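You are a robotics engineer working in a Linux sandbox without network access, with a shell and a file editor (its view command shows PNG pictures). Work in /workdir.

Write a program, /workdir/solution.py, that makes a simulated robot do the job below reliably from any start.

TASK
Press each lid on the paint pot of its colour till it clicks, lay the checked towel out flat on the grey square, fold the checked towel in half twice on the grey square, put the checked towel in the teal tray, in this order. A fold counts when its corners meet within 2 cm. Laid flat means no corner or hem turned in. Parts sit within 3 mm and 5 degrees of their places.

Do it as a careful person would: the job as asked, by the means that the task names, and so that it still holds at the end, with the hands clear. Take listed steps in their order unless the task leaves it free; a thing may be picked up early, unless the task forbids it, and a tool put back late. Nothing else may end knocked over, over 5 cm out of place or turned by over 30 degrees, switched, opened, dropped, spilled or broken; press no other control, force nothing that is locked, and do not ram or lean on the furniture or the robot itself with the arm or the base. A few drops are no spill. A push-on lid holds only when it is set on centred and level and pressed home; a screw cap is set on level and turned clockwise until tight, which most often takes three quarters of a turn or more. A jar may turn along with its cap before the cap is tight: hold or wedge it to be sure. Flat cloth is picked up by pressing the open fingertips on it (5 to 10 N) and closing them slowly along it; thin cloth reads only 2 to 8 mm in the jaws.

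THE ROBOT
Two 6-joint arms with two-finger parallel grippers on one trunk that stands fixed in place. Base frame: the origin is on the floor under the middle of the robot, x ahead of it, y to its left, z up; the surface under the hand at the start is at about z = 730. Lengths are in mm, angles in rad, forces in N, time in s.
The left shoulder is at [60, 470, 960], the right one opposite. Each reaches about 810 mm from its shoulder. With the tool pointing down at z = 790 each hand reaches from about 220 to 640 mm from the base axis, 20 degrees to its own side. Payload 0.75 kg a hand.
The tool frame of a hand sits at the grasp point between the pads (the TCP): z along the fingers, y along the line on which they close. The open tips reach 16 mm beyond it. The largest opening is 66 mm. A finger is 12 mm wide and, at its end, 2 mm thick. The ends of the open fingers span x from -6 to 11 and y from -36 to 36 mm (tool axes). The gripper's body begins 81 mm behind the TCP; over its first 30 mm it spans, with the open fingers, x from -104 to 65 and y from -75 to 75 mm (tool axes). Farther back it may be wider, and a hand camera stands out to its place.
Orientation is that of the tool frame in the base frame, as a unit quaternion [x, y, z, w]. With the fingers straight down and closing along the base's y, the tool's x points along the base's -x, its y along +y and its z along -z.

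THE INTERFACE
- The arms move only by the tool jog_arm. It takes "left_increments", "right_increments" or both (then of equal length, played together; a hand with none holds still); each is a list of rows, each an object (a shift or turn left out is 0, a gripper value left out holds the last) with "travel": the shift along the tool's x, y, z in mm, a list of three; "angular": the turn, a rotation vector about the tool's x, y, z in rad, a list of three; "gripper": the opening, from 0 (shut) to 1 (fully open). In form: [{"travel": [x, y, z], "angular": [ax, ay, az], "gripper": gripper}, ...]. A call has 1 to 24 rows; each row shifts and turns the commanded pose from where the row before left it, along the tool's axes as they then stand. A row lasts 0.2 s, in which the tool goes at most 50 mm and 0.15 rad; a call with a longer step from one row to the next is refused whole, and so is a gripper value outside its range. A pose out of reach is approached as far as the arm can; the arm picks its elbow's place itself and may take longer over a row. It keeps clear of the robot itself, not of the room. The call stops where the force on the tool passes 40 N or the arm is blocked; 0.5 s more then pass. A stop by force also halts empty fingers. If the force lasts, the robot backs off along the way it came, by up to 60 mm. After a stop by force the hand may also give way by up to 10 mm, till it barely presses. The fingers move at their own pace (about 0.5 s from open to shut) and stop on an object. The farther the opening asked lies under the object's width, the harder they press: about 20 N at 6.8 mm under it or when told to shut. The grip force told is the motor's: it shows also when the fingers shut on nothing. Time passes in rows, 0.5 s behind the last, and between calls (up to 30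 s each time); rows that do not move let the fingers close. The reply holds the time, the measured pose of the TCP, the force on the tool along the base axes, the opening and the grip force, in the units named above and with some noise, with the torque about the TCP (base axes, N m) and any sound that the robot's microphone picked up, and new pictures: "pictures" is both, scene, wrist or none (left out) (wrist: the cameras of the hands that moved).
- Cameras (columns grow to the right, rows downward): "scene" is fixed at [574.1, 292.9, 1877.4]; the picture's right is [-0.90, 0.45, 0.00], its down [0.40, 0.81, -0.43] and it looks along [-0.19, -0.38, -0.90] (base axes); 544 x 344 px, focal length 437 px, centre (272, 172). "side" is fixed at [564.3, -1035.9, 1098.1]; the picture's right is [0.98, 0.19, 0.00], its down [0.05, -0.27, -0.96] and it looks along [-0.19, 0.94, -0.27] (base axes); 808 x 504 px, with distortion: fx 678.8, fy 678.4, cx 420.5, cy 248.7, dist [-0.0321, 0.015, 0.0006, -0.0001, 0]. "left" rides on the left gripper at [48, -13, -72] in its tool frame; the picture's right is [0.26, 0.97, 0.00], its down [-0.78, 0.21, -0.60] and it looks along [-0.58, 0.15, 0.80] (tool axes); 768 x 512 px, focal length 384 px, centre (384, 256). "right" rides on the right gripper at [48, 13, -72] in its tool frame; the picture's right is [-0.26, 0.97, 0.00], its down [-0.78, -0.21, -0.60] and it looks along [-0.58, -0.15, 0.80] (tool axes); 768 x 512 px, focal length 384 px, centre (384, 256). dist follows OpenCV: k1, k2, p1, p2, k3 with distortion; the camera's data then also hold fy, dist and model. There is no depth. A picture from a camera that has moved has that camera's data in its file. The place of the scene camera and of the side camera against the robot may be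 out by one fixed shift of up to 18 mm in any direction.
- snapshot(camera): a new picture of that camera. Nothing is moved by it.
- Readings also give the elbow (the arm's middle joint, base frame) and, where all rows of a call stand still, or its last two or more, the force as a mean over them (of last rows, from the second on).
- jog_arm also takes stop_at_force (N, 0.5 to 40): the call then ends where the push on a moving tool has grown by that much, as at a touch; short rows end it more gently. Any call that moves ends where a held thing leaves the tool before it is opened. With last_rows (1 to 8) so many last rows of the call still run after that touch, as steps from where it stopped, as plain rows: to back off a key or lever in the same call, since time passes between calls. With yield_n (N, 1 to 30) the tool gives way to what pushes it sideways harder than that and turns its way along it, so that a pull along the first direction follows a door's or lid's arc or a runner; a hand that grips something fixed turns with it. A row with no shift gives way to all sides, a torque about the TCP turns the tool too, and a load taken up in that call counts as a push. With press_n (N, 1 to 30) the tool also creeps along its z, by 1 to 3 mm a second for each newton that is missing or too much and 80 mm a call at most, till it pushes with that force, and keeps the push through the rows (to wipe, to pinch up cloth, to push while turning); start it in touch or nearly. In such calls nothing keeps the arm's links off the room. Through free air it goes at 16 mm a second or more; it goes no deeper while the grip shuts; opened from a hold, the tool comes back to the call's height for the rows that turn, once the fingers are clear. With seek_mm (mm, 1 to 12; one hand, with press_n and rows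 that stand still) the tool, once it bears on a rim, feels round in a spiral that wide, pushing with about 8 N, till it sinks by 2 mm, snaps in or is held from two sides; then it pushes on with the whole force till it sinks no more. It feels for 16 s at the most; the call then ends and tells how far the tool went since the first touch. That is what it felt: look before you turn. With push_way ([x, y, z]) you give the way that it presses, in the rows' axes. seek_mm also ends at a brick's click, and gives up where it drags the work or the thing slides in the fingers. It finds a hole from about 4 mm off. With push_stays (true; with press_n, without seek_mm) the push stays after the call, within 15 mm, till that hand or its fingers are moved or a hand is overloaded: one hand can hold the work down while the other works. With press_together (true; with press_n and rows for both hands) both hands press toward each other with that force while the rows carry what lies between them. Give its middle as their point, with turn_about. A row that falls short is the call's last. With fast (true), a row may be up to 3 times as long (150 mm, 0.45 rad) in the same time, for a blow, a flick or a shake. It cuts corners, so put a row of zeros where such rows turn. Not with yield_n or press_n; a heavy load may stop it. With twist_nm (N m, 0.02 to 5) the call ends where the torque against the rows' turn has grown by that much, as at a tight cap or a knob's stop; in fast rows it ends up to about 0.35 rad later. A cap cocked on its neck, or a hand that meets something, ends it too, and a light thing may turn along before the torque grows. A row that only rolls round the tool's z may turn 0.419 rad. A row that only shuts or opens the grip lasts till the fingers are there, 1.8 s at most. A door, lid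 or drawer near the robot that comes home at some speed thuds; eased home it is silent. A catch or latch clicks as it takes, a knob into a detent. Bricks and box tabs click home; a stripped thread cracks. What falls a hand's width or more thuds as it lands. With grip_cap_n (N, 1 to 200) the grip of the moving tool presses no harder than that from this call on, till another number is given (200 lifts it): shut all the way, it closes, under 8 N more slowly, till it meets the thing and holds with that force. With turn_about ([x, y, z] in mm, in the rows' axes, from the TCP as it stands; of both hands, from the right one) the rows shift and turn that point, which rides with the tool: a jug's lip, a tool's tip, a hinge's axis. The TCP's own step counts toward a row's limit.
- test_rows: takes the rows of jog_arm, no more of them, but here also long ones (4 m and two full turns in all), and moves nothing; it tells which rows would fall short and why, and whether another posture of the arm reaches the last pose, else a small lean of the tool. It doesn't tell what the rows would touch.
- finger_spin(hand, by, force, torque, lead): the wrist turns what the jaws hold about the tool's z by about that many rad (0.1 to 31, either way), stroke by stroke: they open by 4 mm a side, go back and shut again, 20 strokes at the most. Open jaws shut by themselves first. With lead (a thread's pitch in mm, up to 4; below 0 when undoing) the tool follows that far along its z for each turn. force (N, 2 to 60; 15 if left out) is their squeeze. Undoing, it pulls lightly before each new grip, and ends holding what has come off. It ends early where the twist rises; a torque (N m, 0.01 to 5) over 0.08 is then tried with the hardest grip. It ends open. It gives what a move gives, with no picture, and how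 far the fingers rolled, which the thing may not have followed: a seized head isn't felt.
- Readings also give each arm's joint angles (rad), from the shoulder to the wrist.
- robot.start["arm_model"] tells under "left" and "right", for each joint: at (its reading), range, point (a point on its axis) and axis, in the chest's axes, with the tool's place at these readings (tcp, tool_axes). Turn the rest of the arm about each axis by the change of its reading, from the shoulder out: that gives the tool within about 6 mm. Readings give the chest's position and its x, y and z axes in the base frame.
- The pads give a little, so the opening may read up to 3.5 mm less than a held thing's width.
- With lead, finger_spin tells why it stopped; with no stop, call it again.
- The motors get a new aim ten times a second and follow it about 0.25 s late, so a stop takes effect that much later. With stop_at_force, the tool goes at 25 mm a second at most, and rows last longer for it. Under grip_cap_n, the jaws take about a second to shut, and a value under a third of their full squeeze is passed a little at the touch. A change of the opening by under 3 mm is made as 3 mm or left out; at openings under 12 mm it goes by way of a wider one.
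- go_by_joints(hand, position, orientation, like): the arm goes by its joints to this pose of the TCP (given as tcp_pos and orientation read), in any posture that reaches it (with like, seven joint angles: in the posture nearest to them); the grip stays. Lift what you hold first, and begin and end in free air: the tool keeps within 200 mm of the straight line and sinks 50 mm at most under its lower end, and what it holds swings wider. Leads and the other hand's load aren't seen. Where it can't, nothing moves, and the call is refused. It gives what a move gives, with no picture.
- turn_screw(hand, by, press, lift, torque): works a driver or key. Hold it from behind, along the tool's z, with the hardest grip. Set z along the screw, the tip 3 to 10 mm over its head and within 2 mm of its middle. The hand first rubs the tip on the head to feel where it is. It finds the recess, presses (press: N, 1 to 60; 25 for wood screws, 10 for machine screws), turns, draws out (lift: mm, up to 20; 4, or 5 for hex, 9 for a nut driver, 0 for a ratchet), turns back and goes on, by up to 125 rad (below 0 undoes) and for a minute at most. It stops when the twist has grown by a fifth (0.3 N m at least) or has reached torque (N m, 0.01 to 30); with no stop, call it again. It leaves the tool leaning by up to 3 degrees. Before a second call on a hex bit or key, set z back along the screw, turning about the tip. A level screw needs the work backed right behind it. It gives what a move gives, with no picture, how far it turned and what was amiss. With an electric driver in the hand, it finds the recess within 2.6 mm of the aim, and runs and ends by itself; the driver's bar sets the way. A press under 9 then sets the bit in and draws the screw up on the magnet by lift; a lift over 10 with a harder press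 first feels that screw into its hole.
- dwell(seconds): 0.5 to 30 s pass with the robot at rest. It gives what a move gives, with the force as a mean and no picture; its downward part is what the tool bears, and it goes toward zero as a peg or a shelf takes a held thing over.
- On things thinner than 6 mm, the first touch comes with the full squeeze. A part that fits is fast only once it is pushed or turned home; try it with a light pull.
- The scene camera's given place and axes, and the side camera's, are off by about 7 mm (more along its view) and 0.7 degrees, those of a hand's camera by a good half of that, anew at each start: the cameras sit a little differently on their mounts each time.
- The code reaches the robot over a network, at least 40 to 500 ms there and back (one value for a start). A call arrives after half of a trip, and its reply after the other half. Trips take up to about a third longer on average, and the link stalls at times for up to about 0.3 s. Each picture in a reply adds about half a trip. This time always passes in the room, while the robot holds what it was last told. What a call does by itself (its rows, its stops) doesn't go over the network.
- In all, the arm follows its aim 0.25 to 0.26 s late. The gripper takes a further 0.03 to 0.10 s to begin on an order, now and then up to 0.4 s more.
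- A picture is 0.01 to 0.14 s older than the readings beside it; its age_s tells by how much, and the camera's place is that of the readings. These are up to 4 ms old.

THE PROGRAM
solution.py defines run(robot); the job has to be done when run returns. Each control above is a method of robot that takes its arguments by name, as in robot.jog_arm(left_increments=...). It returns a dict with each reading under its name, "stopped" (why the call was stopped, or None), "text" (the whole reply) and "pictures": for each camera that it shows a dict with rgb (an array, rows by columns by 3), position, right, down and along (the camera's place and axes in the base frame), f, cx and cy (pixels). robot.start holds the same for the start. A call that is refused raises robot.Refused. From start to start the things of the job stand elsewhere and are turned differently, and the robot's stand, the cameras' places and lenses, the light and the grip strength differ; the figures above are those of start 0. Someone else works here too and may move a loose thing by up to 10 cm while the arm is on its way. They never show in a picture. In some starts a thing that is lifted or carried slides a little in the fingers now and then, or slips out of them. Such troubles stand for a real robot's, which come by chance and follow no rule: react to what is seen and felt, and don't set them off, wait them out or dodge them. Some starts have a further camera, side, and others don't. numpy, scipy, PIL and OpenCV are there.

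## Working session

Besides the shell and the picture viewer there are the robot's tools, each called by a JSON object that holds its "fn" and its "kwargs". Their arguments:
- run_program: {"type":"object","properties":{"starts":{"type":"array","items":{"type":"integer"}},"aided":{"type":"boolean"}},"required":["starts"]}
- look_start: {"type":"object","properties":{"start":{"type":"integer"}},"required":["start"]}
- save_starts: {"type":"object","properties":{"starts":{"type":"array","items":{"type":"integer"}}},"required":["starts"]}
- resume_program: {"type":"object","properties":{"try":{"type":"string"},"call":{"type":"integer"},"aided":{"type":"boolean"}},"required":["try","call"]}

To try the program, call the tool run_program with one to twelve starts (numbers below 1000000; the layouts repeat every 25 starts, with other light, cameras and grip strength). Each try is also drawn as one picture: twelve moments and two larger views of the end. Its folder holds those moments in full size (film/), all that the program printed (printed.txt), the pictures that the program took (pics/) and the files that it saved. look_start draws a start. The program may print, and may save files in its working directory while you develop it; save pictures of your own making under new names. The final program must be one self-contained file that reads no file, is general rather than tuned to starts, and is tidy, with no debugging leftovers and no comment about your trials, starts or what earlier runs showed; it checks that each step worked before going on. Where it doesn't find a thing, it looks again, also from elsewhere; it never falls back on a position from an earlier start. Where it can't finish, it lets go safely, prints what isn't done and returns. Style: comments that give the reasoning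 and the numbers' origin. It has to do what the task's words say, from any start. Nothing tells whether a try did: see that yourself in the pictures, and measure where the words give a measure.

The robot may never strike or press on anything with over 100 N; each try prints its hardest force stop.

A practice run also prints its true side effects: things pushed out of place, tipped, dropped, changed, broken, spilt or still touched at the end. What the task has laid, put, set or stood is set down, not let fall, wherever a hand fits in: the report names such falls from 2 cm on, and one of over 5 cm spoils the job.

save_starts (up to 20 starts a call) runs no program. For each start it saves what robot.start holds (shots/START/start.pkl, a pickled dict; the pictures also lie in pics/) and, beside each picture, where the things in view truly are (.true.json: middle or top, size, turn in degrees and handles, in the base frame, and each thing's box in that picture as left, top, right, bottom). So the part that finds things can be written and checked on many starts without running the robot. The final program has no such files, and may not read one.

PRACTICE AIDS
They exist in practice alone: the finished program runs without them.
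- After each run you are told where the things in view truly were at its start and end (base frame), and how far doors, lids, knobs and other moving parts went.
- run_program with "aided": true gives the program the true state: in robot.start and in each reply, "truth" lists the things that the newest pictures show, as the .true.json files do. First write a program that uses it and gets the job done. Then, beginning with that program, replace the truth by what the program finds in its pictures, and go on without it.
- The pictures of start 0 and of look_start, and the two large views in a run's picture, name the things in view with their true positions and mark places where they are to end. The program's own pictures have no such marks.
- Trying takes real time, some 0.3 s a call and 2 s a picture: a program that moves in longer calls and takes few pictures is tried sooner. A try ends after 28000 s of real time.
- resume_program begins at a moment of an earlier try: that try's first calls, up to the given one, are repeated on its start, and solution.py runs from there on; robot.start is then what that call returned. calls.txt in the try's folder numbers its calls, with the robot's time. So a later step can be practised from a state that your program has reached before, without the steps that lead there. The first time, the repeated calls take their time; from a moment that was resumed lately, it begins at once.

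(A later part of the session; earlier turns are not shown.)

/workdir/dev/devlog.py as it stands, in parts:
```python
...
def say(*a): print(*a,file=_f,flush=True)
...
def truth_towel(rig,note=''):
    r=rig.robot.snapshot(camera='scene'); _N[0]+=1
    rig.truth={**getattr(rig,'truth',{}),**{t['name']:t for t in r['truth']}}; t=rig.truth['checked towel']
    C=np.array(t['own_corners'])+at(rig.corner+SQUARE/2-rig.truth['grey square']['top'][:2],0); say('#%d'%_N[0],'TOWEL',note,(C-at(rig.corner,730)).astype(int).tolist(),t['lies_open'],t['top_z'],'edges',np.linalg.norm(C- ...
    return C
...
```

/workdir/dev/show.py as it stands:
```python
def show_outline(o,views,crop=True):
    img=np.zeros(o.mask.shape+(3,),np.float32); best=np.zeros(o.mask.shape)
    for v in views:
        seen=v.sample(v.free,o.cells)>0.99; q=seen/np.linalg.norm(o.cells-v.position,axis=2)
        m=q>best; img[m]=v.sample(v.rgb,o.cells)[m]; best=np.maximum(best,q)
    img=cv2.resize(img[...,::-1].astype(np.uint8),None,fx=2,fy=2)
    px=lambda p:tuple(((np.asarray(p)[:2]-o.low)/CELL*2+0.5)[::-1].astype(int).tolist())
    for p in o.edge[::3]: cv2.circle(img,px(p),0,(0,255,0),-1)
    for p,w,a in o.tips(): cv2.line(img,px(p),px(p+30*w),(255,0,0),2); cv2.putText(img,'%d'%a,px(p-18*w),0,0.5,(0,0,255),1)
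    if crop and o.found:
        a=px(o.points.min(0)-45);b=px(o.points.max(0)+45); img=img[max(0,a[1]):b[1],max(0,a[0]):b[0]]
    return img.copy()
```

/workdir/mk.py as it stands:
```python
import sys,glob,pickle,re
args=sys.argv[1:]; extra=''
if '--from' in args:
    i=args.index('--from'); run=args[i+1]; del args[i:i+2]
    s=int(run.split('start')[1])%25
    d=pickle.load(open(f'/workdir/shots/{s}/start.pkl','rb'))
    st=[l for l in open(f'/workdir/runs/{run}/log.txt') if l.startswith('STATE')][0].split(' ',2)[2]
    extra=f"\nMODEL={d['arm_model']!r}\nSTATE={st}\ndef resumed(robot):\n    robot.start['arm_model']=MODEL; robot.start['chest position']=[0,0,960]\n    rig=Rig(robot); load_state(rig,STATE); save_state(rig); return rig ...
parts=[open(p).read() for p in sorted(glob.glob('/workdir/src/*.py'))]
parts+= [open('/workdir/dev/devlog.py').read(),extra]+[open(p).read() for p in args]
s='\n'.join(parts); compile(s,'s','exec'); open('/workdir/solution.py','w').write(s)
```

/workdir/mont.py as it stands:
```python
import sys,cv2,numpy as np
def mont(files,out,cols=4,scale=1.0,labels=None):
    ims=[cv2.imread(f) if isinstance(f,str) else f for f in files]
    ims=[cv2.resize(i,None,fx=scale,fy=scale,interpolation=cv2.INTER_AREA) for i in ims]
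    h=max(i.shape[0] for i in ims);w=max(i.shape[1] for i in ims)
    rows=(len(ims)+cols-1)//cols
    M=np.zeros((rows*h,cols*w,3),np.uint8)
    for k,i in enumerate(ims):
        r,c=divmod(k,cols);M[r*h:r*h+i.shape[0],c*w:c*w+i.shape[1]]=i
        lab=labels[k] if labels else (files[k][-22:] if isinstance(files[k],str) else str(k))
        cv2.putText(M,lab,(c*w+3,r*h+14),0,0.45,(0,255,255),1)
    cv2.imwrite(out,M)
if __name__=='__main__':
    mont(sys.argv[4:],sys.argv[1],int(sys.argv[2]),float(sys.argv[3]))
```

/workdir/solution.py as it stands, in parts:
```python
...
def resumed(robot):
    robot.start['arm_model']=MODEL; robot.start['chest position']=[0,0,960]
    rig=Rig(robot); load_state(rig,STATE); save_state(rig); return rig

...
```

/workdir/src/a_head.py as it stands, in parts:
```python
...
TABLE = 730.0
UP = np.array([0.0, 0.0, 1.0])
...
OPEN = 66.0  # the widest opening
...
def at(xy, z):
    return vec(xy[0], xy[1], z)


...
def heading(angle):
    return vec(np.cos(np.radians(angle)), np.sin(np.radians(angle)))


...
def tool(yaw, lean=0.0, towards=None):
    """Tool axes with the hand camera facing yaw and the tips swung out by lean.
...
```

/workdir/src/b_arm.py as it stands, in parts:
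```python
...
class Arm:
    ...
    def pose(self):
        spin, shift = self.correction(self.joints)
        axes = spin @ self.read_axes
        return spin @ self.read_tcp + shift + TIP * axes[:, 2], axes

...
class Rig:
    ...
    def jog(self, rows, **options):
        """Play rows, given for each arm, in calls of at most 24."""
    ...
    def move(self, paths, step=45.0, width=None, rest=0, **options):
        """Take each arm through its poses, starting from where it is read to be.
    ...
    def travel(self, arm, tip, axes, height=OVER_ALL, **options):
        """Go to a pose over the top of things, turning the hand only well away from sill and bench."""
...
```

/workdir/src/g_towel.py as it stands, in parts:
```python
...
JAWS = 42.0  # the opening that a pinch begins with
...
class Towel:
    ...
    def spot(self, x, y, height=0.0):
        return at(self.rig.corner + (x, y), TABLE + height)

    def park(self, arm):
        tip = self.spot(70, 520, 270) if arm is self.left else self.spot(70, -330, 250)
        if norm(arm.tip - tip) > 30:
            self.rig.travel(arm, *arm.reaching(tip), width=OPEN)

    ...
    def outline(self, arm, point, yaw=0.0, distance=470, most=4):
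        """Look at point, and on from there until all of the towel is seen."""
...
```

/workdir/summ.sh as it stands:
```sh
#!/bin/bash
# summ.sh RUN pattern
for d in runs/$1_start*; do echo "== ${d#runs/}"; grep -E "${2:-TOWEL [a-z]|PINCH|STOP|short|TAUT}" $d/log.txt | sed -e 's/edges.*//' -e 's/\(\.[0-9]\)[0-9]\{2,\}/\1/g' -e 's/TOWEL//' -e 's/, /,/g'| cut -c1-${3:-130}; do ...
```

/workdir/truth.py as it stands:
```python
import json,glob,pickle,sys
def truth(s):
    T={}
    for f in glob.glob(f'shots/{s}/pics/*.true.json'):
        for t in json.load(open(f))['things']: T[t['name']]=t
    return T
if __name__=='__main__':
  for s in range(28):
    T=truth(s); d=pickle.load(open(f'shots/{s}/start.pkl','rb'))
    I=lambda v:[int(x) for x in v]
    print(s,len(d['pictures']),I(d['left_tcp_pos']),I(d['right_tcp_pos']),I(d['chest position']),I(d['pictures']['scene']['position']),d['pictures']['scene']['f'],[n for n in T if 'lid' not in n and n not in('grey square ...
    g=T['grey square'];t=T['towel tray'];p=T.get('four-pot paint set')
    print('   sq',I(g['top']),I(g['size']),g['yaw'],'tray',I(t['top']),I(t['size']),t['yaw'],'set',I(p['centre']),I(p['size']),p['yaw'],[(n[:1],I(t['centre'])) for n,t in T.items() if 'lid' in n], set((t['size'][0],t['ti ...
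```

View /workdir/start0/pics/000_scene.png

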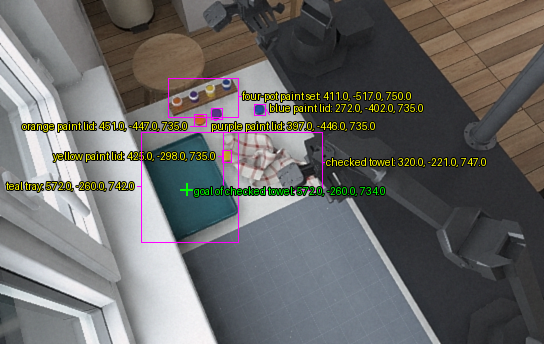

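```bash
cd /workdir; cat runs/021_start1/log.txt | cut -c1-200 | head -70; ls runs/021_start1; cat lib.py
```

```text
STATE 0 {'corner': [228.93, -89.95], 'left': [0.00785, -0.00407, 0.00041, 0.00212, 0.00452, -0.02213, 0.00087, 0.00447, 0.00041, 3.19107, -2.69331, -2.90013, 3.50062, -2.49231, 1.25914], 'right': [-0.
#1 run/spread_out r t=453/1413 [283.2 -39.7 729.8] roll -0.8 lean 1 F [-1 -2  8] w 3.2 3.0 
#1 run/spread_out l t=453/1413 [283.8 283.6 733.2] roll 0.9 lean 1 F [-1  2 14] w 2.2 18.8 
#2 run/spread_out r t=454/1416 [285.  -39.7 729.8] roll -0.9 lean 1 F [2 1 9] w 41.9 0.1 
#2 run/spread_out l t=454/1416 [283.4 284.5 733.6] roll 1.0 lean 1 F [ 3 -1  6] w 41.9 0.0 
#3 TOWEL opened [[43, 33, 18], [290, 31, 1], [266, 424, 1], [21, 365, 14]] 0.85 753.0 edges [247.6 393.7 252.3 332.8]
#4 run/spread_out r t=456/1422 [266.3 -58.3 730.1] roll -0.7 lean 1 F [4 7 6] w 42.2 0.2 
#4 run/spread_out l t=456/1422 [263.9 301.  733.8] roll 1.0 lean 1 F [ 3 -5  7] w 42.2 0.0 
#5 TOWEL wiped [[28, 20, 21], [284, 40, 1], [246, 429, 1], [1, 381, 14]] 0.9 751.0 edges [257.6 390.9 250.  362.1]
#6 run/spread_out r t=458/1426 [261.8 -63.8 790.4] roll -1.2 lean 1 F [-1 -1 -2] w 42.2 0.1 
#6 run/spread_out l t=458/1426 [258.9 305.4 799.3] roll 0.9 lean 1 F [-2  0 -3] w 42.2 0.0 
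#7 run/park/travel r t=461/1428 [ 293.3 -416.3  981.4] roll 1.4 lean 1 F [ 0  0 -4] w 66.0 0.1 
#8 outline/view_of/travel l t=464/1431 [ 263.2  142.  1093. ] roll 0.4 lean 1 F [ 0  1 -2] w 66.0 0.1 
#9 outline/view_of/look l t=465/1433 [ 263.   141.9 1093.3] roll 0.4 lean 1 F [ 0  0 -3] w 66.0 0.1 
#10 outline/view_of/travel l t=467/1435 [ 153.4   27.  1099.1] roll 0.5 lean 0 F [ 1 -7  4] w 66.0 0.0 
#11 outline/view_of/look l t=468/1437 [ 152.1   27.1 1098.6] roll 0.5 lean 0 F [ 1 -7  4] w 66.0 0.1 
OUTLINE 11 102165 [([24, 14], 59, 122), ([279, 40], 140, 97), ([242, 425], -119, 101), ([9, 393], -69, 108)]
#12 TOWEL flat [[24, 15, 21], [283, 40, 1], [246, 426, 1], [-3, 390, 14]] 0.93 751.0 edges [261.  387.8 251.9 376. ]
#13 crease/pinch/travel r t=472/1440 [380.3 -51.6 757.9] roll 0.9 lean 2 F [-1 -3  2] w 42.0 0.1 
#14 run/crease/pinch r t=473/1441 [382.8 -38.4 743.7] roll 0.0 lean 0 F [-4 -5  0] w 42.0 0.0 
#15 run/crease/pinch r t=474/1442 [382.9 -39.9 733.4] roll -0.6 lean 1 F [0 2 1] w 42.0 0.1 
#16 run/crease/pinch r t=476/1445 [383.9 -38.7 729.6] roll -0.9 lean 1 F [-1 -4 13] w 42.2 0.9 
#17 run/crease/pinch r t=482/1455 [381.6 -36.9 729.3] roll -0.8 lean 1 F [-2 -2 10] w 2.0 1.4 
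#18 run/crease/pinch r t=484/1458 [379.9 -45.1 754.6] roll 0.8 lean 1 F [-1  0 -3] w 0.0 19.1 
PINCH right [151.7  49.4] 0.0 19.1
MISS
#19 crease/pinch/travel l t=488/1461 [350.9 292.5 767.4] roll -0.8 lean 1 F [2 0 2] w 42.0 0.1 
#20 run/crease/pinch l t=489/1463 [351.2 296.8 742.6] roll -0.2 lean 0 F [1 0 2] w 42.0 0.1 
#21 run/crease/pinch l t=490/1465 [353.6 295.9 734.4] roll 0.4 lean 0 F [-2  3 10] w 42.0 0.2 
#22 run/crease/pinch l t=492/1467 [353.8 295.5 734.4] roll 0.5 lean 1 F [-4  3 10] w 42.0 0.1 
#23 run/crease/pinch l t=498/1482 [355.3 294.5 734.4] roll 0.7 lean 1 F [-2  2  9] w 4.3 2.8 
#24 run/crease/pinch l t=500/1486 [348.3 296.9 755.9] roll -0.3 lean 0 F [ 2 -2 -2] w 2.2 23.9 
PINCH left [123.3 386.1] 2.2 23.9
#25 run/crease r t=502/1490 [380.4 -45.4 887.6] roll 0.9 lean 1 F [-1 -1 -3] w 0.0 18.6 
#25 run/crease l t=502/1490 [348.2 295.  893.4] roll -0.5 lean 1 F [-1  1 -3] w 2.2 24.2 
#26 TOWEL hung [[22, 104, 20], [282, 136, 1], [94, 391, 52], [101, 387, 49]] 0.59 903.0 edges [262.6 320.9   8.6 295.2]
#27 run/crease r t=504/1496 [451.4 -37.9 888. ] roll 1.0 lean 1 F [-4 -3  0] w 0.0 19.2  right hand out of reach, approached as far as the arm can: row 5 (row 5: the arm is stretched; short by 18.0 mm
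#27 run/crease l t=504/1496 [437.4 305.  895. ] roll -0.5 lean 1 F [-5  2 -1] w 2.2 24.0  right hand out of reach, approached as far as the arm can: row 5 (row 5: the arm is stretched; short by 18.0 m
#28 run/crease r t=505/1502 [408.6 -31.3 841.7] roll 0.0 lean 0 F [6 9 0] w 0.0 19.0 
#28 run/crease l t=505/1502 [376.  310.1 838.3] roll -0.3 lean 0 F [ 4 -2 -2] w 2.2 23.9 
#29 run/crease r t=508/1509 [338.1 -27.  748. ] roll -0.1 lean 0 F [0 0 1] w 0.0 19.3 
#29 run/crease l t=508/1509 [302.3 312.5 748.3] roll 0.4 lean 0 F [2 0 2] w 2.2 23.4 
#30 run/crease r t=509/1512 [315.6 -32.5 735.3] roll 0.3 lean 0 F [ 4  6 -2] w 0.0 19.0 
#30 run/crease l t=509/1512 [282.2 308.6 740.3] roll -0.2 lean 0 F [1 0 3] w 2.2 24.2 
#31 TOWEL laid [[22, 168, 21], [276, 140, 1], [138, 424, 1], [133, 405, 7]] 0.51 775.0 edges [256.3 315.8  20.5 262.1]
#32 run/crease/grip r t=515/1529 [314.  -32.5 736.2] roll 0.4 lean 0 F [ 2  5 -3] w 16.0 0.0 
#32 run/crease/grip l t=515/1529 [279.8 308.9 738.8] roll -0.6 lean 1 F [ 0 -1  2] w 16.2 0.5 
#33 run/crease r t=517/1534 [284.6 -31.1 805.3] roll 0.3 lean 1 F [ 0 -1 -3] w 16.0 0.1 
#33 run/crease l t=517/1534 [249.7 308.9 806.6] roll -0.2 lean 0 F [ 0  1 -4] w 16.2 0.0 
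#34 TOWEL folded [[22, 168, 21], [276, 142, 1], [139, 425, 1], [133, 405, 7]] 0.52 774.0 edges [256.1 314.4  21.7 262.1]
#35 run/park/travel r t=520/1539 [ 300.2 -416.7  979.4] roll 1.4 lean 1 F [ 0  0 -2] w 66.0 0.2 
#36 outline/view_of/travel l t=524/1542 [ 283.8  139.4 1091.2] roll 0.9 lean 1 F [-2  4 -3] w 65.9 0.0 
#37 outline/view_of/look l t=525/1544 [ 284.   138.6 1092. ] roll 0.8 lean 1 F [-2  5 -3] w 65.9 0.0 
#38 outline/view_of/travel l t=526/1546 [ 367.3   73.5 1072.4] roll -10.0 lean 14 F [-3  5 -3] w 65.9 0.1 
#39 outline/view_of/look l t=527/1548 [ 368.1   72.7 1072.2] roll -10.3 lean 15 F [-4  4 -2] w 65.9 0.0 
#40 outline/view_of/travel l t=529/1550 [ 158.    82.4 1099.7] roll -0.3 lean 1 F [ 2 -5  2] w 65.9 0.1 
#41 outline/view_of/look l t=530/1552 [ 157.4   82.5 1099.3] roll -0.3 lean 1 F [ 1 -5  3] w 65.9 0.1 
OUTLINE 41 56198 [([24, 164], 34, 126), ([272, 143], 150, 96), ([146, 445], -108, 95), ([21, 400], -22, 82)]
RECT [114.6 260.2] (235.72030639648438, 332.84002685546875) 19.985708236694336
#42 crease/pinch/travel l t=534/1556 [342.6 169.8 769.2] roll -0.0 lean 1 F [ 0 -1  0] w 41.9 0.0 
#43 run/crease/pinch l t=535/1559 [343.6 170.6 743.7] roll -0.2 lean 0 F [ 1 -1  2] w 41.9 0.0 
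#44 run/crease/pinch l t=536/1562 [344.2 171.7 732.9] roll 0.3 lean 0 F [-3  3  2] w 41.9 0.0 
#45 run/crease/pinch l t=538/1567 [346.2 169.7 732.8] roll -0.1 lean 1 F [-4  4 12] w 42.2 0.9 
#46 run/crease/pinch l t=544/1587 [347.6 167.9 732.7] roll -0.3 lean 1 F [-3  3 10] w 4.9 2.5 
#47 run/crease/pinch l t=545/1592 [338.1 173.5 754.4] roll 0.2 lean 1 F [ 3 -3 -3] w 2.0 23.3 
PINCH left [114.6 260.2] 2.0 23.3
#48 run/crease l t=548/1605 [337.8 172.2 955.9] roll 0.4 lean 1 F [ 0  0 -3] w 2.0 24.0 
#49 TOWEL hung [[27, 277, 158], [122, 223, 1], [123, 430, 1], [179, 288, 1]] 0.23 967.0 edges [191.3 207.  152.6 218.8]
#50 run/crease l t=550/1620 [349.1 240.5 949.9] roll 0.1 lean 1 F [ 4 -3 -1] w 2.1 24.3 
#51 run/crease l t=556/1650 [352.7 -16.3 736.9] roll 0.8 lean 1 F [-4  6  3] w 2.1 23.7 
calls.txt
film
film.png
log.txt
o011.png
o041.png
o060.png
pics
printed.txt
solution.py
v009_left.pkl
v011_left.pkl
v037_left.pkl
v039_left.pkl
v041_left.pkl
v058_left.pkl
v060_left.pkl
import glob,pickle,os,numpy as np,cv2
for _p in sorted(glob.glob('/workdir/src/*.py')): exec(compile(open(_p).read(),_p,'exec'))
np.set_printoptions(precision=1,suppress=True,linewidth=220)
say=print
def trace(*a): pass
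from mont import mont
from truth import truth
def start(s): return pickle.load(open(f'/workdir/shots/{s}/start.pkl','rb'))
def loadview(f):
    d=pickle.load(open(f,'rb'));rgb=cv2.imdecode(d['png'],1)[...,::-1].copy()
    v=View(dict(rgb=rgb,f=383.7,cx=384,cy=256,position=d['position'],right=d['axes'][:,0],down=d['axes'][:,1],along=d['axes'][:,2]))
    v.free=np.unpackbits(d['free']).reshape(rgb.shape[:2])>0
    for k in('tip','hand_axes','width','reading','corner','truth'): setattr(v,k,d[k])
    return v
exec(open('/workdir/dev/show.py').read())
```

```bash
cd /workdir; cat > dev/e18.py <<'E'
def shot(rig,arms,name):
    r=rig.jog({a:[{}] for a in arms},pictures='wrist')
    for a in arms: cv2.imwrite('s_%s_%s.png'%(name,a.name[0]),np.asarray(r['pictures'][a.name]['rgb'])[...,::-1])
def run(robot):
    rig=resumed(robot); L,R=rig.left,rig.right; T=Towel(rig); arms=[R,L]
    shot(rig,arms,'0held')
    rig.jog({a:[{}]*4 for a in arms},press_n=4)
    rig.jog({a:[{"gripper":JAWS/OPEN},{},{}] for a in arms},press_n=4)
    truth_towel(rig,'opened'); shot(rig,arms,'1open')
    ways={R:-115,L:115}
    for k in range(3):
        rig.jog({a:[{"travel":(a.read_axes.T@at(heading(ways[a])*5,0)).tolist()}]*5 for a in arms},press_n=4)
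        truth_towel(rig,'wiped'); shot(rig,arms,'2wipe%d'%k)
    rig.move({a:(a.tip+50*UP,a.pose()[1]) for a in arms},step=20); T.twist={}
    truth_towel(rig,'up'); shot(rig,arms,'3up')
    robot.dwell(seconds=15); truth_towel(rig,'dwelt')
E
python3 mk.py dev/e18.py --from 020_start1
```

```text
(no output)
```

{"fn": "resume_program", "kwargs": {"try": "020_start1", "call": 229, "aided": true}}

```text
start 1: the program ran to its end; ended at 484 s after 19 calls; force stops 0; side effects: none; picture: runs/022_start1/film.png
truly, at the start (base frame, mm): four-pot paint set middle [391.0, -479.0, 750.0], turned -90.0 degrees; blue paint lid middle [469.0, -233.0, 735.0], turned 13.0 degrees; yellow paint lid middle [595.0, -445.0, 735.0], turned 146.0 degrees; purple paint lid middle [307.0, -344.0, 735.0], turned -155.0 degrees; orange paint lid middle [468.0, -413.0, 735.0], turned -115.0 degrees; checked towel middle [331.0, -221.0, 753.0], its own corners [[260.0, -90.0, 731.0], [276.0, -141.0, 735.0], [401.0, -334.0, 735.0], [346.0, -191.0, 767.0]], 23% lying open; grey square top [480.0, 195.0, 730.0], turned -90.0 degrees; towel tray top [622.0, -260.0, 734.0], turned -90.0 degrees; teal tray middle [622.0, -260.0, 742.0], turned -90.0 degrees
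truly, at the end (base frame, mm): four-pot paint set middle [391.0, -479.0, 750.0], turned -90.0 degrees; blue paint lid middle [469.0, -233.0, 735.0], turned 13.0 degrees; yellow paint lid middle [595.0, -445.0, 735.0], turned 146.0 degrees; purple paint lid middle [307.0, -344.0, 735.0], turned -155.0 degrees; orange paint lid middle [468.0, -413.0, 735.0], turned -115.0 degrees; checked towel middle [356.0, 111.0, 732.0], its own corners [[245.0, -98.0, 749.0], [508.0, -59.0, 731.0], [472.0, 319.0, 732.0], [210.0, 274.0, 743.0]], 95% lying open; grey square top [480.0, 195.0, 730.0], turned -90.0 degrees; towel tray top [622.0, -260.0, 734.0], turned -90.0 degrees; yellow t-shirt middle [447.0, 599.0, 782.0], its own corners (two of the hem, then the upper outer ends) [[544.0, 630.0, 779.0], [541.0, 566.0, 785.0], [475.0, 544.0, 780.0], [468.0, 655.0, 780.0]], the middle of its top edge [546.0, 600.0, 777.0], 27% lying open; folded yellow t-shirt middle [465.0, 593.0, 760.0], turned -89.0 degrees; folded yellow t-shirt middle [460.0, 597.0, 740.0], turned -91.0 degrees; teal tray middle [622.0, -260.0, 742.0], turned -90.0 degrees
```

```bash
cd /workdir; cut -c1-170 runs/022_start1/log.txt | grep -v shot; cd runs/022_start1; python3 ../../mont.py ../../tmp/m.png 4 0.5 $PWD/s_0held_r.png $PWD/s_1open_r.png $PWD/s_2wipe2_r.png $PWD/s_3up_r.png $PWD/s_0held_l.png $PWD/s_1open_l.png $PWD/s_2wipe2_l.png $PWD/s_3up_l.png
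```

```text
STATE 0 {'corner': [228.93, -89.95], 'left': [0.00785, -0.00407, 0.00041, 0.00212, 0.00452, -0.02213, 0.00087, 0.00447, 0.00041, 3.19107, -2.69331, -2.90013, 3.50062, -2.
#2 run r t=454/30 [283.1 -39.5 729.6] roll -0.7 lean 1 F [-2 -2  8] w 3.2 3.2 
#2 run l t=454/30 [283.7 283.4 733.4] roll 0.9 lean 1 F [-1  2 13] w 2.2 18.6 
#3 run r t=456/34 [284.6 -40.  729.8] roll -0.9 lean 1 F [2 0 8] w 41.9 0.0 
#3 run l t=456/34 [282.3 285.3 733.8] roll 1.0 lean 1 F [ 1 -1  5] w 42.1 0.0 
#4 TOWEL opened [[43, 34, 18], [291, 32, 1], [264, 425, 1], [20, 366, 15]] 0.86 753.0 edges [248.6 393.9 251.4 332.8]
#6 run r t=459/47 [272.8 -59.2 730. ] roll -0.6 lean 1 F [4 5 6] w 41.5 0.0 
#6 run l t=459/47 [273.9 302.9 734. ] roll 1.0 lean 1 F [ 2 -6  9] w 42.6 0.7 
#7 TOWEL wiped [[37, 22, 22], [289, 36, 1], [257, 426, 1], [11, 383, 15]] 0.89 752.0 edges [253.3 391.3 250.1 362. ]
#9 run r t=462/60 [262.2 -79.  729.8] roll -0.5 lean 1 F [4 8 6] w 42.0 1.2 
#9 run l t=462/60 [264.9 324.1 733.6] roll 1.0 lean 1 F [ 4 -7  7] w 42.6 1.4 
#10 TOWEL wiped [[15, 11, 17], [283, 37, 1], [253, 421, 1], [-7, 396, 4]] 0.95 747.0 edges [269.7 385.2 261.2 385.8]
#12 run r t=465/71 [ 250.7 -101.4  729.7] roll -0.5 lean 1 F [3 7 9] w 41.7 0.7 
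#12 run l t=465/71 [253.9 348.  732.5] roll 0.9 lean 1 F [ 4 -7  5] w 42.6 0.9 
#13 TOWEL wiped [[13, -10, 15], [280, 29, 1], [242, 409, 2], [-19, 358, 13]] 0.95 745.0 edges [270.3 381.9 266.2 370.4]
#15 run r t=467/81 [ 247.8 -110.4  769.4] roll -1.4 lean 1 F [ 0  0 -4] w 41.5 0.2 
#15 run l t=467/81 [250.  353.3 781.2] roll 0.8 lean 1 F [-1  0 -4] w 42.2 0.0 
#16 TOWEL up [[15, -12, 19], [278, 26, 1], [242, 404, 2], [-20, 359, 13]] 0.95 749.0 edges [266.5 379.7 266.1 373.7]
#18 TOWEL dwelt [[15, -12, 19], [278, 26, 1], [242, 404, 2], [-20, 359, 13]] 0.95 749.0 edges [266.5 379.7 266.1 373.7]
```

View /workdir/tmp/m.png

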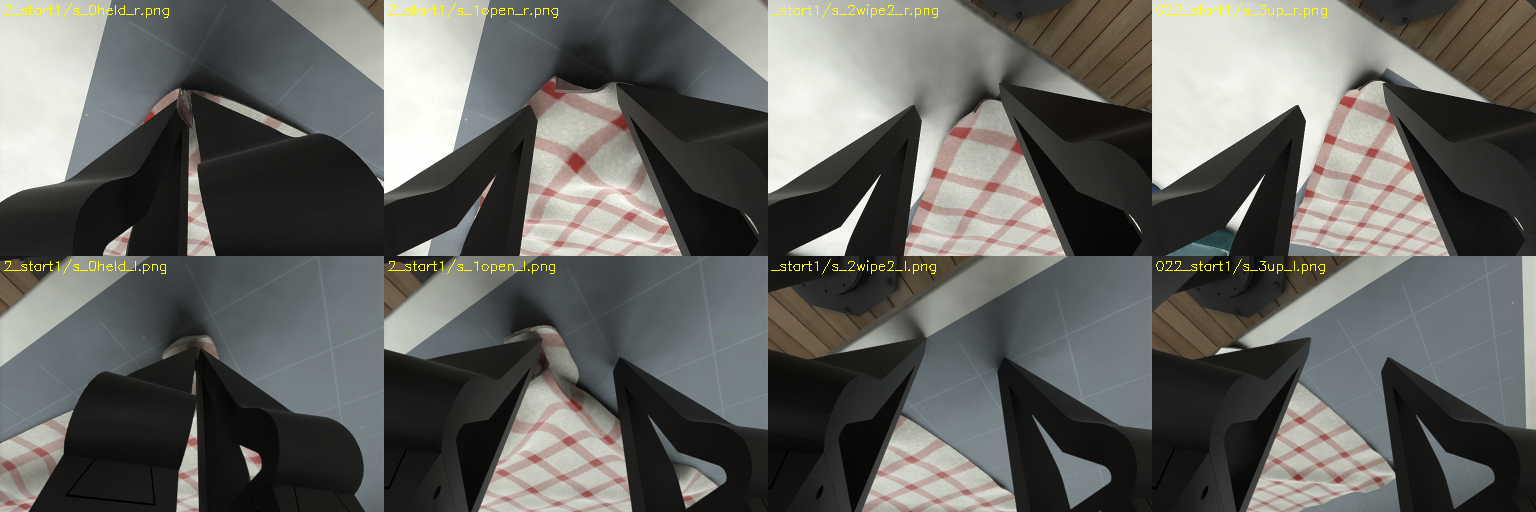

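```bash
cd /workdir; ./summ.sh 020 "TOWEL [a-z]|PINCH" 110 | head -120
```

```text
== 020_start0
PINCH left [ 84.9 -63.8] 5.4 13.9
#34  hang [ 94.8 -71.2 442.5] [[104,-12,417],[87,-75,417],[62,-103,131],[81,-44,237]] 0.1 1192.0 
#37  drawn [[101,561,51],[80,521,12],[77,238,1],[115,398,1]] 0.29 793.0 
PINCH left [ 52.1 264.4] 2.4 19.1
#58  hang [ 93.1 -74.9 432.5] [[54,-160,49],[140,-58,101],[81,-57,377],[40,-115,284]] 0.1 1172.0 
#61  drawn [[63,120,13],[104,249,1],[108,565,7],[70,381,3]] 0.3 773.0 
PINCH right [ 61.7 158.6] 2.4 20.6
#80  diag [[107,-6,253],[82,136,62],[111,476,201],[69,265,174]] 0.17 995.0 
#83  ears [[295,2,24],[111,126,10],[262,462,1],[214,267,2]] 0.45 765.0 
PINCH left [140.6 136.1] 2.1 20.4
#104  hem [[221,374,92],[189,382,341],[330,409,1],[154,210,1]] 0.3 1071.0 
#107  laid [[278,398,6],[48,391,40],[355,410,1],[169,231,1]] 0.33 782.0 
#115  flat [[279,398,6],[32,381,18],[355,410,1],[169,231,1]] 0.33 781.0 
== 020_start1
PINCH left [ 51.8 -35.5] 4.2 3.2
#42  hang [ 92.1 -60.3 443. ] [[99,-25,434],[141,-35,345],[147,-48,68],[58,-174,141]] 0.08 1187.0 
#45  drawn [[103,531,37],[71,504,1],[133,147,1],[64,237,1]] 0.35 772.0 
PINCH left [107.5 176.9] 2.5 24.0
#64  hang [ 91.3 -62.7 440.4] [[48,-92,70],[122,-37,92],[97,-34,425],[136,-102,389]] 0.08 1192.0 
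#67  drawn [[81,208,28],[150,223,4],[96,538,33],[105,459,3]] 0.29 770.0 
PINCH right [150.  249.6] 2.3 24.0
#86  diag [[5,5,91],[66,20,210],[104,367,257],[107,256,247]] 0.24 1002.0 
#89  ears [[91,-10,7],[251,14,1],[287,351,28],[295,249,14]] 0.47 775.0 
PINCH left [277.7  -9.4] 0.0 18.6
PINCH left [272.9  -9.8] 2.0 23.9
#121  hang [ 96.8 -58.8 453.7] [[92,-84,316],[62,-93,419],[140,-88,158],[101,-60,120]] 0.11 1213.0 
#124  drawn [[98,458,1],[62,468,1],[81,249,11],[125,248,12]] 0.29 788.0 
PINCH right [119.  284.2] 2.2 24.6
#148  diag [[70,353,95],[86,327,185],[51,-47,273],[119,5,48]] 0.2 1003.0 
#151  ears [[170,381,46],[228,351,8],[250,-18,36],[143,57,2]] 0.57 777.0 
PINCH left [259.9  23.2] 0.0 18.7
PINCH left [258.   16.3] 1.8 24.1
#179  hang [ 91.  -58.6 439.7] [[106,-56,33],[68,-25,138],[115,-57,406],[62,-117,216]] 0.1 1188.0 
#182  drawn [[100,109,2],[51,294,7],[92,542,1],[55,374,19]] 0.4 769.0 
PINCH right [111.2 144. ] 3.2 2.9
#204  diag [[88,-1,268],[85,170,105],[71,484,231],[65,289,82]] 0.15 1000.0 
#207  ears [[276,18,36],[158,177,7],[259,486,1],[129,301,20]] 0.43 767.0 
PINCH left [157.4 285.7] 2.2 18.6
#227  hem [[192,26,339],[192,16,103],[191,387,100],[183,370,328]] 0.14 1069.0 
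#230  laid [[56,52,23],[285,28,1],[275,421,1],[36,381,16]] 0.83 757.0 
#240  flat [[50,37,23],[285,28,1],[276,422,1],[38,394,19]] 0.87 753.0 
== 020_start23
PINCH left [ 16.2 -55.9] 2.5 32.8
#38  hang [  96.2 -217.8  437.4] [[105,-196,416],[96,-204,412],[91,-253,88],[87,-325,196]] 0.08 1196.0 
#41  drawn [[101,532,20],[100,429,1],[86,137,1],[142,229,3]] 0.42 775.0 
PINCH left [ 72.1 169. ] 2.8 6.5
#62  hang [  96.5 -220.9  433.9] [[124,-227,2],[76,-253,83],[101,-195,420],[148,-264,216]] 0.09 1170.0 
#65  drawn [[74,60,7],[164,187,1],[94,526,20],[35,344,3]] 0.49 750.0 
PINCH right [70.6 98.9] 2.0 32.8
#82  diag [[75,-12,248],[87,168,80],[103,495,264],[101,310,75]] 0.16 994.0 
#85  ears [[258,-10,23],[138,141,10],[287,471,32],[137,300,4]] 0.44 764.0 
PINCH left [168.4 293.8] 0.0 25.1
PINCH left [171. 294.] 2.2 33.6
#112  hem [[161,15,330],[179,231,220],[233,393,109],[178,374,339]] 0.18 1070.0 
#117  laid [[24,35,28],[130,236,1],[258,431,4],[27,373,26]] 0.45 758.0 
#125  flat [[26,20,6],[130,236,1],[260,430,2],[14,384,4]] 0.48 755.0 
== 020_start5
PINCH left [ 32.1 -71.1] 6.3 24.7
#38  hang [ 93.8 -66.4 438.5] [[113,-25,424],[71,-44,362],[125,-78,72],[39,-50,129]] 0.1 1184.0 
#41  drawn [[117,542,46],[51,478,1],[127,185,1],[67,304,1]] 0.32 779.0 
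PINCH left [ 55.3 191.4] 2.4 33.0
#62  hang [ 94.1 -68.8 432. ] [[85,-117,69],[104,-65,88],[81,-60,339],[150,-69,325]] 0.11 1183.0 
#65  drawn [[68,132,1],[86,209,1],[83,567,1],[116,460,1]] 0.37 771.0 
PINCH right [ 56.4 164.2] 2.8 4.6
#85  diag [[86,-22,266],[91,134,46],[99,479,181],[108,344,155]] 0.14 998.0 
#88  ears [[277,-14,31],[106,121,13],[221,455,1],[247,339,4]] 0.5 766.0 
PINCH left [130.  125.3] 0.0 25.9
PINCH left [132.3 119.1] 2.1 33.2
#122  hem [[88,287,5],[175,398,178],[257,454,1],[243,316,3]] 0.41 908.0 
#125  laid [[184,475,9],[29,433,27],[265,466,1],[242,320,3]] 0.36 775.0 
#133  flat [[184,475,8],[36,460,9],[265,467,1],[242,320,3]] 0.36 774.0 
== 020_start8
PINCH left [ 52.  -54.8] 2.8 9.7
#38  hang [  97.5 -107.9  446.7] [[104,-96,405],[152,-123,246],[92,-125,59],[150,-115,169]] 0.1 1183.0 
#41  drawn [[82,546,4],[128,416,10],[70,113,1],[112,254,1]] 0.34 768.0 
PINCH left [ 62.8 149. ] 2.4 29.7
#60  hang [  98.5 -109.9  437.2] [[103,-108,32],[42,-167,119],[115,-95,416],[106,-166,273]] 0.09 1181.0 
#63  drawn [[93,89,1],[34,198,1],[97,529,14],[105,320,32]] 0.37 762.0 
PINCH right [ 99.7 122.1] 2.8 4.0
#84  diag [[94,-31,270],[80,165,121],[105,495,246],[96,300,84]] 0.15 1000.0 
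#87  ears [[283,-17,35],[174,169,1],[291,491,19],[162,311,2]] 0.4 765.0 
PINCH left [181.9 184. ] 0.0 23.6
== 020_start9
PINCH left [ 92.6 -60.5] 6.7 18.4
#34  hang [ 94.1 -66.  441. ] [[92,-19,425],[97,-51,224],[34,-91,55],[138,-46,161]] 0.1 1209.0 
#37  drawn [[93,544,48],[58,460,2],[18,141,10],[121,348,1]] 0.44 793.0 
PINCH left [ 37.5 185. ] 2.6 3.3
#56  hang [ 95.1 -68.5 437.7] [[75,-31,61],[74,-148,122],[84,-33,437],[55,-84,243]] 0.1 1190.0 
#59  drawn [[58,189,4],[70,194,19],[99,524,53],[30,317,6]] 0.27 783.0 
PINCH right [ 75.8 214.8] 4.6 7.7
#76  diag [[92,6,263],[93,7,264],[96,374,264],[64,138,220]] 0.22 1000.0 
#79  ears [[278,5,29],[279,-2,29],[282,349,30],[222,123,22]] 0.28 769.0 
PINCH left [274.9  14.7] 4.1 6.2
#99  hang [ 94.3 -66.3 439.5] [[89,-58,430],[84,-54,419],[110,-42,141],[75,-69,97]] 0.07 1197.0 
#102  drawn [[85,514,22],[76,523,25],[108,350,1],[33,313,2]] 0.31 791.0 
PINCH right [173.1 318.9] 0.0 24.0
PINCH right [173.6 317.2] 0.0 23.1
PINCH right [170.2 323.9] 0.0 23.1
PINCH left [173.3 303.8] 3.2 29.7
#157  hang [ 94.2 -68.  435.6] [[151,-65,102],[35,-108,98],[111,-109,424],[129,-67,363]] 0.12 1188.0 
#160  drawn [[164,237,13],[43,199,8],[94,476,9],[121,481,1]] 0.36 767.0 
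PINCH right [129.9 274.9] 2.0 29.7
#184  diag [[59,-36,253],[86,19,79],[108,286,235],[129,290,154]] 0.23 1011.0 
#187  ears [[250,-4,14],[162,48,6],[291,314,17],[262,315,1]] 0.5 773.0 
```

```bash
cd /workdir; cat > dev/e19.py <<'E'
def shot(rig,arms,name):
    r=rig.jog({a:[{}] for a in arms},pictures='wrist')
    for a in arms: cv2.imwrite('s_%s_%s.png'%(name,a.name[0]),np.asarray(r['pictures'][a.name]['rgb'])[...,::-1])
def tpinch(T,arm,middle,axes,opening,name,cap=200,press=8):
    rig=T.rig
    rig.travel(arm, at(middle, TABLE + 40), axes, height=TABLE + 50, width=opening)
    for height, step in ((13, 12), (2, 8)):
        if rig.move({arm: (at(middle, TABLE + height), axes)}, step=step, stop_at_force=16)["stopped"]: break
    down = (arm.read_axes.T @ -UP).tolist()
    rig.jog({arm: [{}] * 4}, press_n=press, push_way=down)
    rig.jog({arm: [{"gripper": 0.0}, {}, {}]}, press_n=press, push_way=down,grip_cap_n=cap)
    rig.jog({arm: [{"gripper": 0.0}, {}]})
    here=arm.tip
    rig.move({arm: (at(here, TABLE + 45), axes)}, step=15, width=0)
    say('PINCH',name,opening,arm.width,arm.squeeze); shot(rig,[arm],name+'a')
    rig.move({arm: (at(here, TABLE + 4), axes)}, step=15, width=0)
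    rig.jog({arm:[{}]*4},press_n=4)
    rig.jog({arm:[{"gripper":(opening+6)/OPEN},{},{}]},press_n=4)
    rig.move({arm: (at(here, TABLE + 45), axes)}, step=15, width=50)
    shot(rig,[arm],name+'b'); truth_towel(rig,name)
def run(robot):
    rig=resumed(robot); L,R=rig.left,rig.right; T=Towel(rig); arms=[R,L]
    rig.jog({a:[{}]*4 for a in arms},press_n=4)
    rig.jog({a:[{"gripper":JAWS/OPEN},{},{}] for a in arms},press_n=4)
    ways={R:-120,L:120}
    rig.jog({a:[{"travel":(a.read_axes.T@at(heading(ways[a])*5,0)).tolist()}]*9 for a in arms},press_n=4)
    rig.move({a:(a.tip+70*UP,a.pose()[1]) for a in arms},step=20); T.twist={}
    T.park(R); truth_towel(rig,'up')
    tpinch(T,L,T.spot(200,330)[:2],tool(0),16,'p16')
    tpinch(T,L,T.spot(200,250)[:2],tool(0),22,'p22')
    tpinch(T,L,T.spot(200,170)[:2],tool(-90),22,'p22x')
    tpinch(T,L,T.spot(100,120)[:2],tool(-45),22,'p22d')
    tpinch(T,L,T.spot(100,200)[:2],tool(-90),30,'p30')
    tpinch(T,L,T.spot(100,290)[:2],tool(-90),42,'p42c',cap=6)
    o=T.outline(L,T.spot(100,230))
E
python3 mk.py dev/e19.py --from 020_start1
```

```text
(no output)
```

{"fn": "resume_program", "kwargs": {"try": "020_start1", "call": 229, "aided": true}}

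```text
start 1: the program ran to its end; ended at 594 s after 94 calls; force stops 0; side effects: none; picture: runs/023_start1/film.png
truly, at the start (base frame, mm): four-pot paint set middle [391.0, -479.0, 750.0], turned -90.0 degrees; blue paint lid middle [469.0, -233.0, 735.0], turned 13.0 degrees; yellow paint lid middle [595.0, -445.0, 735.0], turned 146.0 degrees; purple paint lid middle [307.0, -344.0, 735.0], turned -155.0 degrees; orange paint lid middle [468.0, -413.0, 735.0], turned -115.0 degrees; checked towel middle [331.0, -221.0, 753.0], its own corners [[260.0, -90.0, 731.0], [276.0, -141.0, 735.0], [401.0, -334.0, 735.0], [346.0, -191.0, 767.0]], 23% lying open; grey square top [480.0, 195.0, 730.0], turned -90.0 degrees; towel tray top [622.0, -260.0, 734.0], turned -90.0 degrees; teal tray middle [622.0, -260.0, 742.0], turned -90.0 degrees
truly, at the end (base frame, mm): four-pot paint set middle [391.0, -479.0, 750.0], turned -90.0 degrees; blue paint lid middle [469.0, -233.0, 735.0], turned 13.0 degrees; yellow paint lid middle [595.0, -445.0, 735.0], turned 146.0 degrees; purple paint lid middle [307.0, -344.0, 735.0], turned -155.0 degrees; orange paint lid middle [468.0, -413.0, 735.0], turned -115.0 degrees; checked towel middle [363.0, 116.0, 733.0], its own corners [[256.0, -77.0, 751.0], [516.0, -56.0, 731.0], [455.0, 327.0, 732.0], [232.0, 287.0, 742.0]], 90% lying open; grey square top [480.0, 195.0, 730.0], turned -90.0 degrees; towel tray top [622.0, -260.0, 734.0], turned -90.0 degrees; teal tray middle [622.0, -260.0, 742.0], turned -90.0 degrees
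```

```bash
cd /workdir; cut -c1-150 runs/023_start1/log.txt | grep -E "TOWEL|PINCH|tpinch l" | cut -d' ' -f2- | head -70; cd runs/023_start1; python3 ../../mont.py ../../tmp/m.png 4 0.5 $(for n in p16 p22 p22x p22d p30 p42c; do echo $PWD/s_${n}a_l.png $PWD/s_${n}b_l.png; done)
```

```text
TOWEL up [[18, 1, 19], [280, 35, 1], [246, 413, 1], [-17, 375, 12]] 0.96 749.0 edges [264.8 379.5 266.  375.7]
run/tpinch l t=466/45 [434.3 236.8 746.4] roll -0.5 lean 1 F [-3  1  2] w 16.2 0.1 
run/tpinch l t=467/48 [430.6 240.2 733.7] roll -0.0 lean 1 F [-1  1  8] w 16.2 0.3 
run/tpinch l t=469/51 [430.7 240.2 733.5] roll -0.0 lean 1 F [ 0  2 13] w 16.2 0.4 
run/tpinch l t=475/67 [430.6 240.4 733.6] roll -0.0 lean 1 F [2 0 9] w 7.8 3.2 
run/tpinch l t=476/70 [430.6 240.4 733.6] roll -0.0 lean 1 F [ 2  1 10] w 7.8 3.4 
run/tpinch l t=477/73 [428.8 239.8 770.7] roll 0.2 lean 1 F [-1  0 -3] w 0.0 17.0 STOP  the held thing left the tool; the commanded
p16 16 0.0 17.0
run/tpinch l t=479/77 [428.9 241.  734.7] roll 0.2 lean 0 F [1 0 1] w 0.0 16.8 
run/tpinch l t=481/80 [430.  240.9 733.5] roll -0.0 lean 0 F [-2  1 13] w 0.0 16.8 
run/tpinch l t=482/85 [430.5 242.9 733.6] roll 0.2 lean 0 F [3 0 8] w 20.5 0.1 
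run/tpinch l t=483/88 [430.5 239.2 777.3] roll -0.1 lean 0 F [ 0  0 -3] w 49.8 0.1 
TOWEL p16 [[18, 2, 19], [280, 35, 1], [241, 408, 4], [-12, 374, 12]] 0.93 749.0 edges [264.7 375.  255.4 373.3]
run/tpinch l t=487/95 [431.1 155.5 746.2] roll -0.3 lean 0 F [-2  4  2] w 21.8 0.1 
run/tpinch l t=489/98 [428.5 158.5 733.3] roll -0.4 lean 1 F [ 1 -1  4] w 21.8 0.0 
run/tpinch l t=490/101 [428.7 158.4 733. ] roll -0.4 lean 1 F [-1  0 16] w 21.8 0.2 
run/tpinch l t=496/120 [429.4 160.1 733.1] roll -0.4 lean 1 F [-1  1  9] w 3.6 3.9 
run/tpinch l t=497/124 [429.4 160.1 733.1] roll -0.4 lean 1 F [ 0  0 10] w 3.6 3.1 
run/tpinch l t=499/127 [428.2 160.5 769.9] roll 0.3 lean 1 F [ 0  1 -3] w 0.0 19.1 STOP  the held thing left the tool; the commanded
p22 22 0.0 19.1
run/tpinch l t=501/131 [427.5 162.2 733.1] roll 0.3 lean 0 F [-1  0  8] w 0.0 18.7 
run/tpinch l t=502/135 [427.4 162.3 733.1] roll 0.3 lean 0 F [ 0 -1  9] w 0.0 19.2 
run/tpinch l t=504/139 [427.9 163.8 733.3] roll 0.3 lean 1 F [ 3 -1  8] w 27.0 0.0 
run/tpinch l t=505/143 [427.6 159.  778.5] roll 0.2 lean 0 F [ 1  0 -3] w 50.2 0.2 
TOWEL p22 [[17, 2, 19], [280, 34, 1], [253, 395, 2], [-11, 374, 12]] 0.93 749.0 edges [265.6 362.  265.  373.1]
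run/tpinch l t=511/151 [430.2  78.6 744.3] roll 0.1 lean 0 F [-4  4  2] w 22.2 0.0 
run/tpinch l t=512/154 [429.1  79.5 733. ] roll -0.1 lean 0 F [-4  5  1] w 22.2 0.0 
run/tpinch l t=514/158 [431.1  77.8 732.6] roll 0.3 lean 1 F [-5  6 10] w 22.4 0.4 
run/tpinch l t=519/173 [431.7  75.7 732.4] roll 0.5 lean 1 F [-3  3 10] w 0.0 19.2 
run/tpinch l t=520/176 [431.8  75.6 732.4] roll 0.5 lean 1 F [-4  3 10] w 0.0 19.0 
run/tpinch l t=521/179 [428.3  78.1 764.6] roll -0.4 lean 1 F [ 1  0 -2] w 0.0 18.2 STOP  the held thing left the tool; the commanded
p22x 22 0.0 18.2
run/tpinch l t=523/183 [430.3  75.9 732.5] roll -0.4 lean 0 F [-5  4  4] w 0.0 19.0 
run/tpinch l t=525/187 [431.4  74.7 732.4] roll -0.1 lean 0 F [-5  5  6] w 0.0 18.6 
run/tpinch l t=526/192 [433.4  73.3 732.5] roll 0.3 lean 1 F [-1  2  6] w 27.4 0.0 
run/tpinch l t=528/195 [430.4  77.4 768.9] roll -0.8 lean 1 F [ 0  1 -3] w 50.4 0.1 
TOWEL p22x [[19, 6, 20], [281, 24, 1], [252, 401, 2], [-11, 373, 12]] 0.95 750.0 edges [263.3 378.1 264.7 368.3]
run/tpinch l t=533/203 [329.7  31.3 741.9] roll 0.0 lean 0 F [-3  4  2] w 22.5 0.1 
run/tpinch l t=534/205 [328.5  30.4 732.1] roll 0.2 lean 0 F [-2  5  1] w 22.5 0.0 
run/tpinch l t=536/210 [331.7  25.  731.3] roll -0.0 lean 1 F [-2  4 12] w 21.4 0.1 
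run/tpinch l t=538/214 [332.   23.9 731.4] roll -0.0 lean 1 F [-2  3  9] w 0.0 18.7 
run/tpinch l t=539/216 [332.1  23.7 731.4] roll 0.0 lean 1 F [-2  4 11] w 0.0 18.5 
run/tpinch l t=540/219 [329.2  28.8 764.5] roll 0.3 lean 1 F [ 0  0 -2] w 0.0 18.6 
p22d 22 0.0 18.6
run/tpinch l t=542/222 [332.8  24.  733.8] roll 0.0 lean 0 F [-2  5  2] w 0.0 19.0 
run/tpinch l t=544/225 [334.5  21.3 731.5] roll -0.2 lean 1 F [-3  5  9] w 0.0 19.2 
run/tpinch l t=545/228 [334.3  19.8 731.5] roll -0.3 lean 1 F [-1  2  7] w 27.8 0.0 
run/tpinch l t=546/230 [330.5  27.9 767.5] roll 0.3 lean 1 F [ 3 -5 -2] w 49.9 0.2 
TOWEL p22d [[31, 14, 22], [282, 23, 1], [251, 403, 1], [-11, 367, 12]] 0.92 752.0 edges [252.  381.3 264.7 355.6]
run/tpinch l t=552/237 [328.3 110.4 743. ] roll -0.0 lean 0 F [0 0 2] w 29.9 0.1 
run/tpinch l t=553/239 [328.  109.7 732.6] roll -0.1 lean 0 F [-2  2  3] w 29.8 0.1 
run/tpinch l t=554/241 [330.1 107.3 732.1] roll 0.3 lean 1 F [-3  5 12] w 29.9 0.4 
run/tpinch l t=556/245 [330.6 106.3 732.1] roll 0.4 lean 1 F [-2  4  9] w 0.0 18.4 
run/tpinch l t=557/247 [330.7 106.2 732.1] roll 0.4 lean 1 F [-2  4  9] w 0.0 18.8 
run/tpinch l t=558/249 [328.  109.4 766.6] roll -0.5 lean 1 F [ 0  0 -2] w 0.0 18.9 STOP  the held thing left the tool; the commanded
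p30 30 0.0 18.9
run/tpinch l t=561/253 [330.4 107.4 732.6] roll -0.1 lean 0 F [-2  3  1] w 0.0 19.3 
run/tpinch l t=562/255 [331.6 105.6 731.9] roll 0.1 lean 0 F [-4  5  9] w 0.0 19.8 
run/tpinch l t=564/259 [332.2 104.7 732.1] roll 0.1 lean 0 F [-2  2  5] w 35.2 0.1 
run/tpinch l t=565/263 [328.8 107.6 770.6] roll -0.4 lean 1 F [ 1 -1 -3] w 50.3 0.0 
TOWEL p30 [[30, 12, 22], [282, 23, 1], [251, 405, 1], [-10, 363, 12]] 0.92 752.0 edges [253.1 383.3 264.6 353.4]
run/tpinch l t=569/270 [331.8 199.1 744.4] roll -0.3 lean 0 F [-3  2  1] w 42.2 0.0 
run/tpinch l t=571/273 [329.7 200.8 732.9] roll 0.3 lean 0 F [0 0 5] w 42.2 0.0 
run/tpinch l t=572/278 [329.8 200.9 732.8] roll 0.3 lean 1 F [ 0  1 14] w 42.2 0.1 
run/tpinch l t=576/292 [329.  200.6 732.7] roll 0.3 lean 0 F [-1  1 10] w 2.3 11.3 
run/tpinch l t=577/296 [329.  200.6 732.7] roll 0.3 lean 0 F [-2  1 10] w 2.3 11.6 
run/tpinch l t=579/301 [326.8 200.6 772.5] roll -0.3 lean 0 F [-1  0 -2] w 2.3 11.9 
p42c 42 2.3 11.9
run/tpinch l t=581/309 [330.6 200.3 735.4] roll 0.2 lean 0 F [-2  2  2] w 2.3 11.0 
run/tpinch l t=582/314 [332.6 199.1 732.8] roll 0.4 lean 0 F [-4  4 11] w 2.3 11.2 
```

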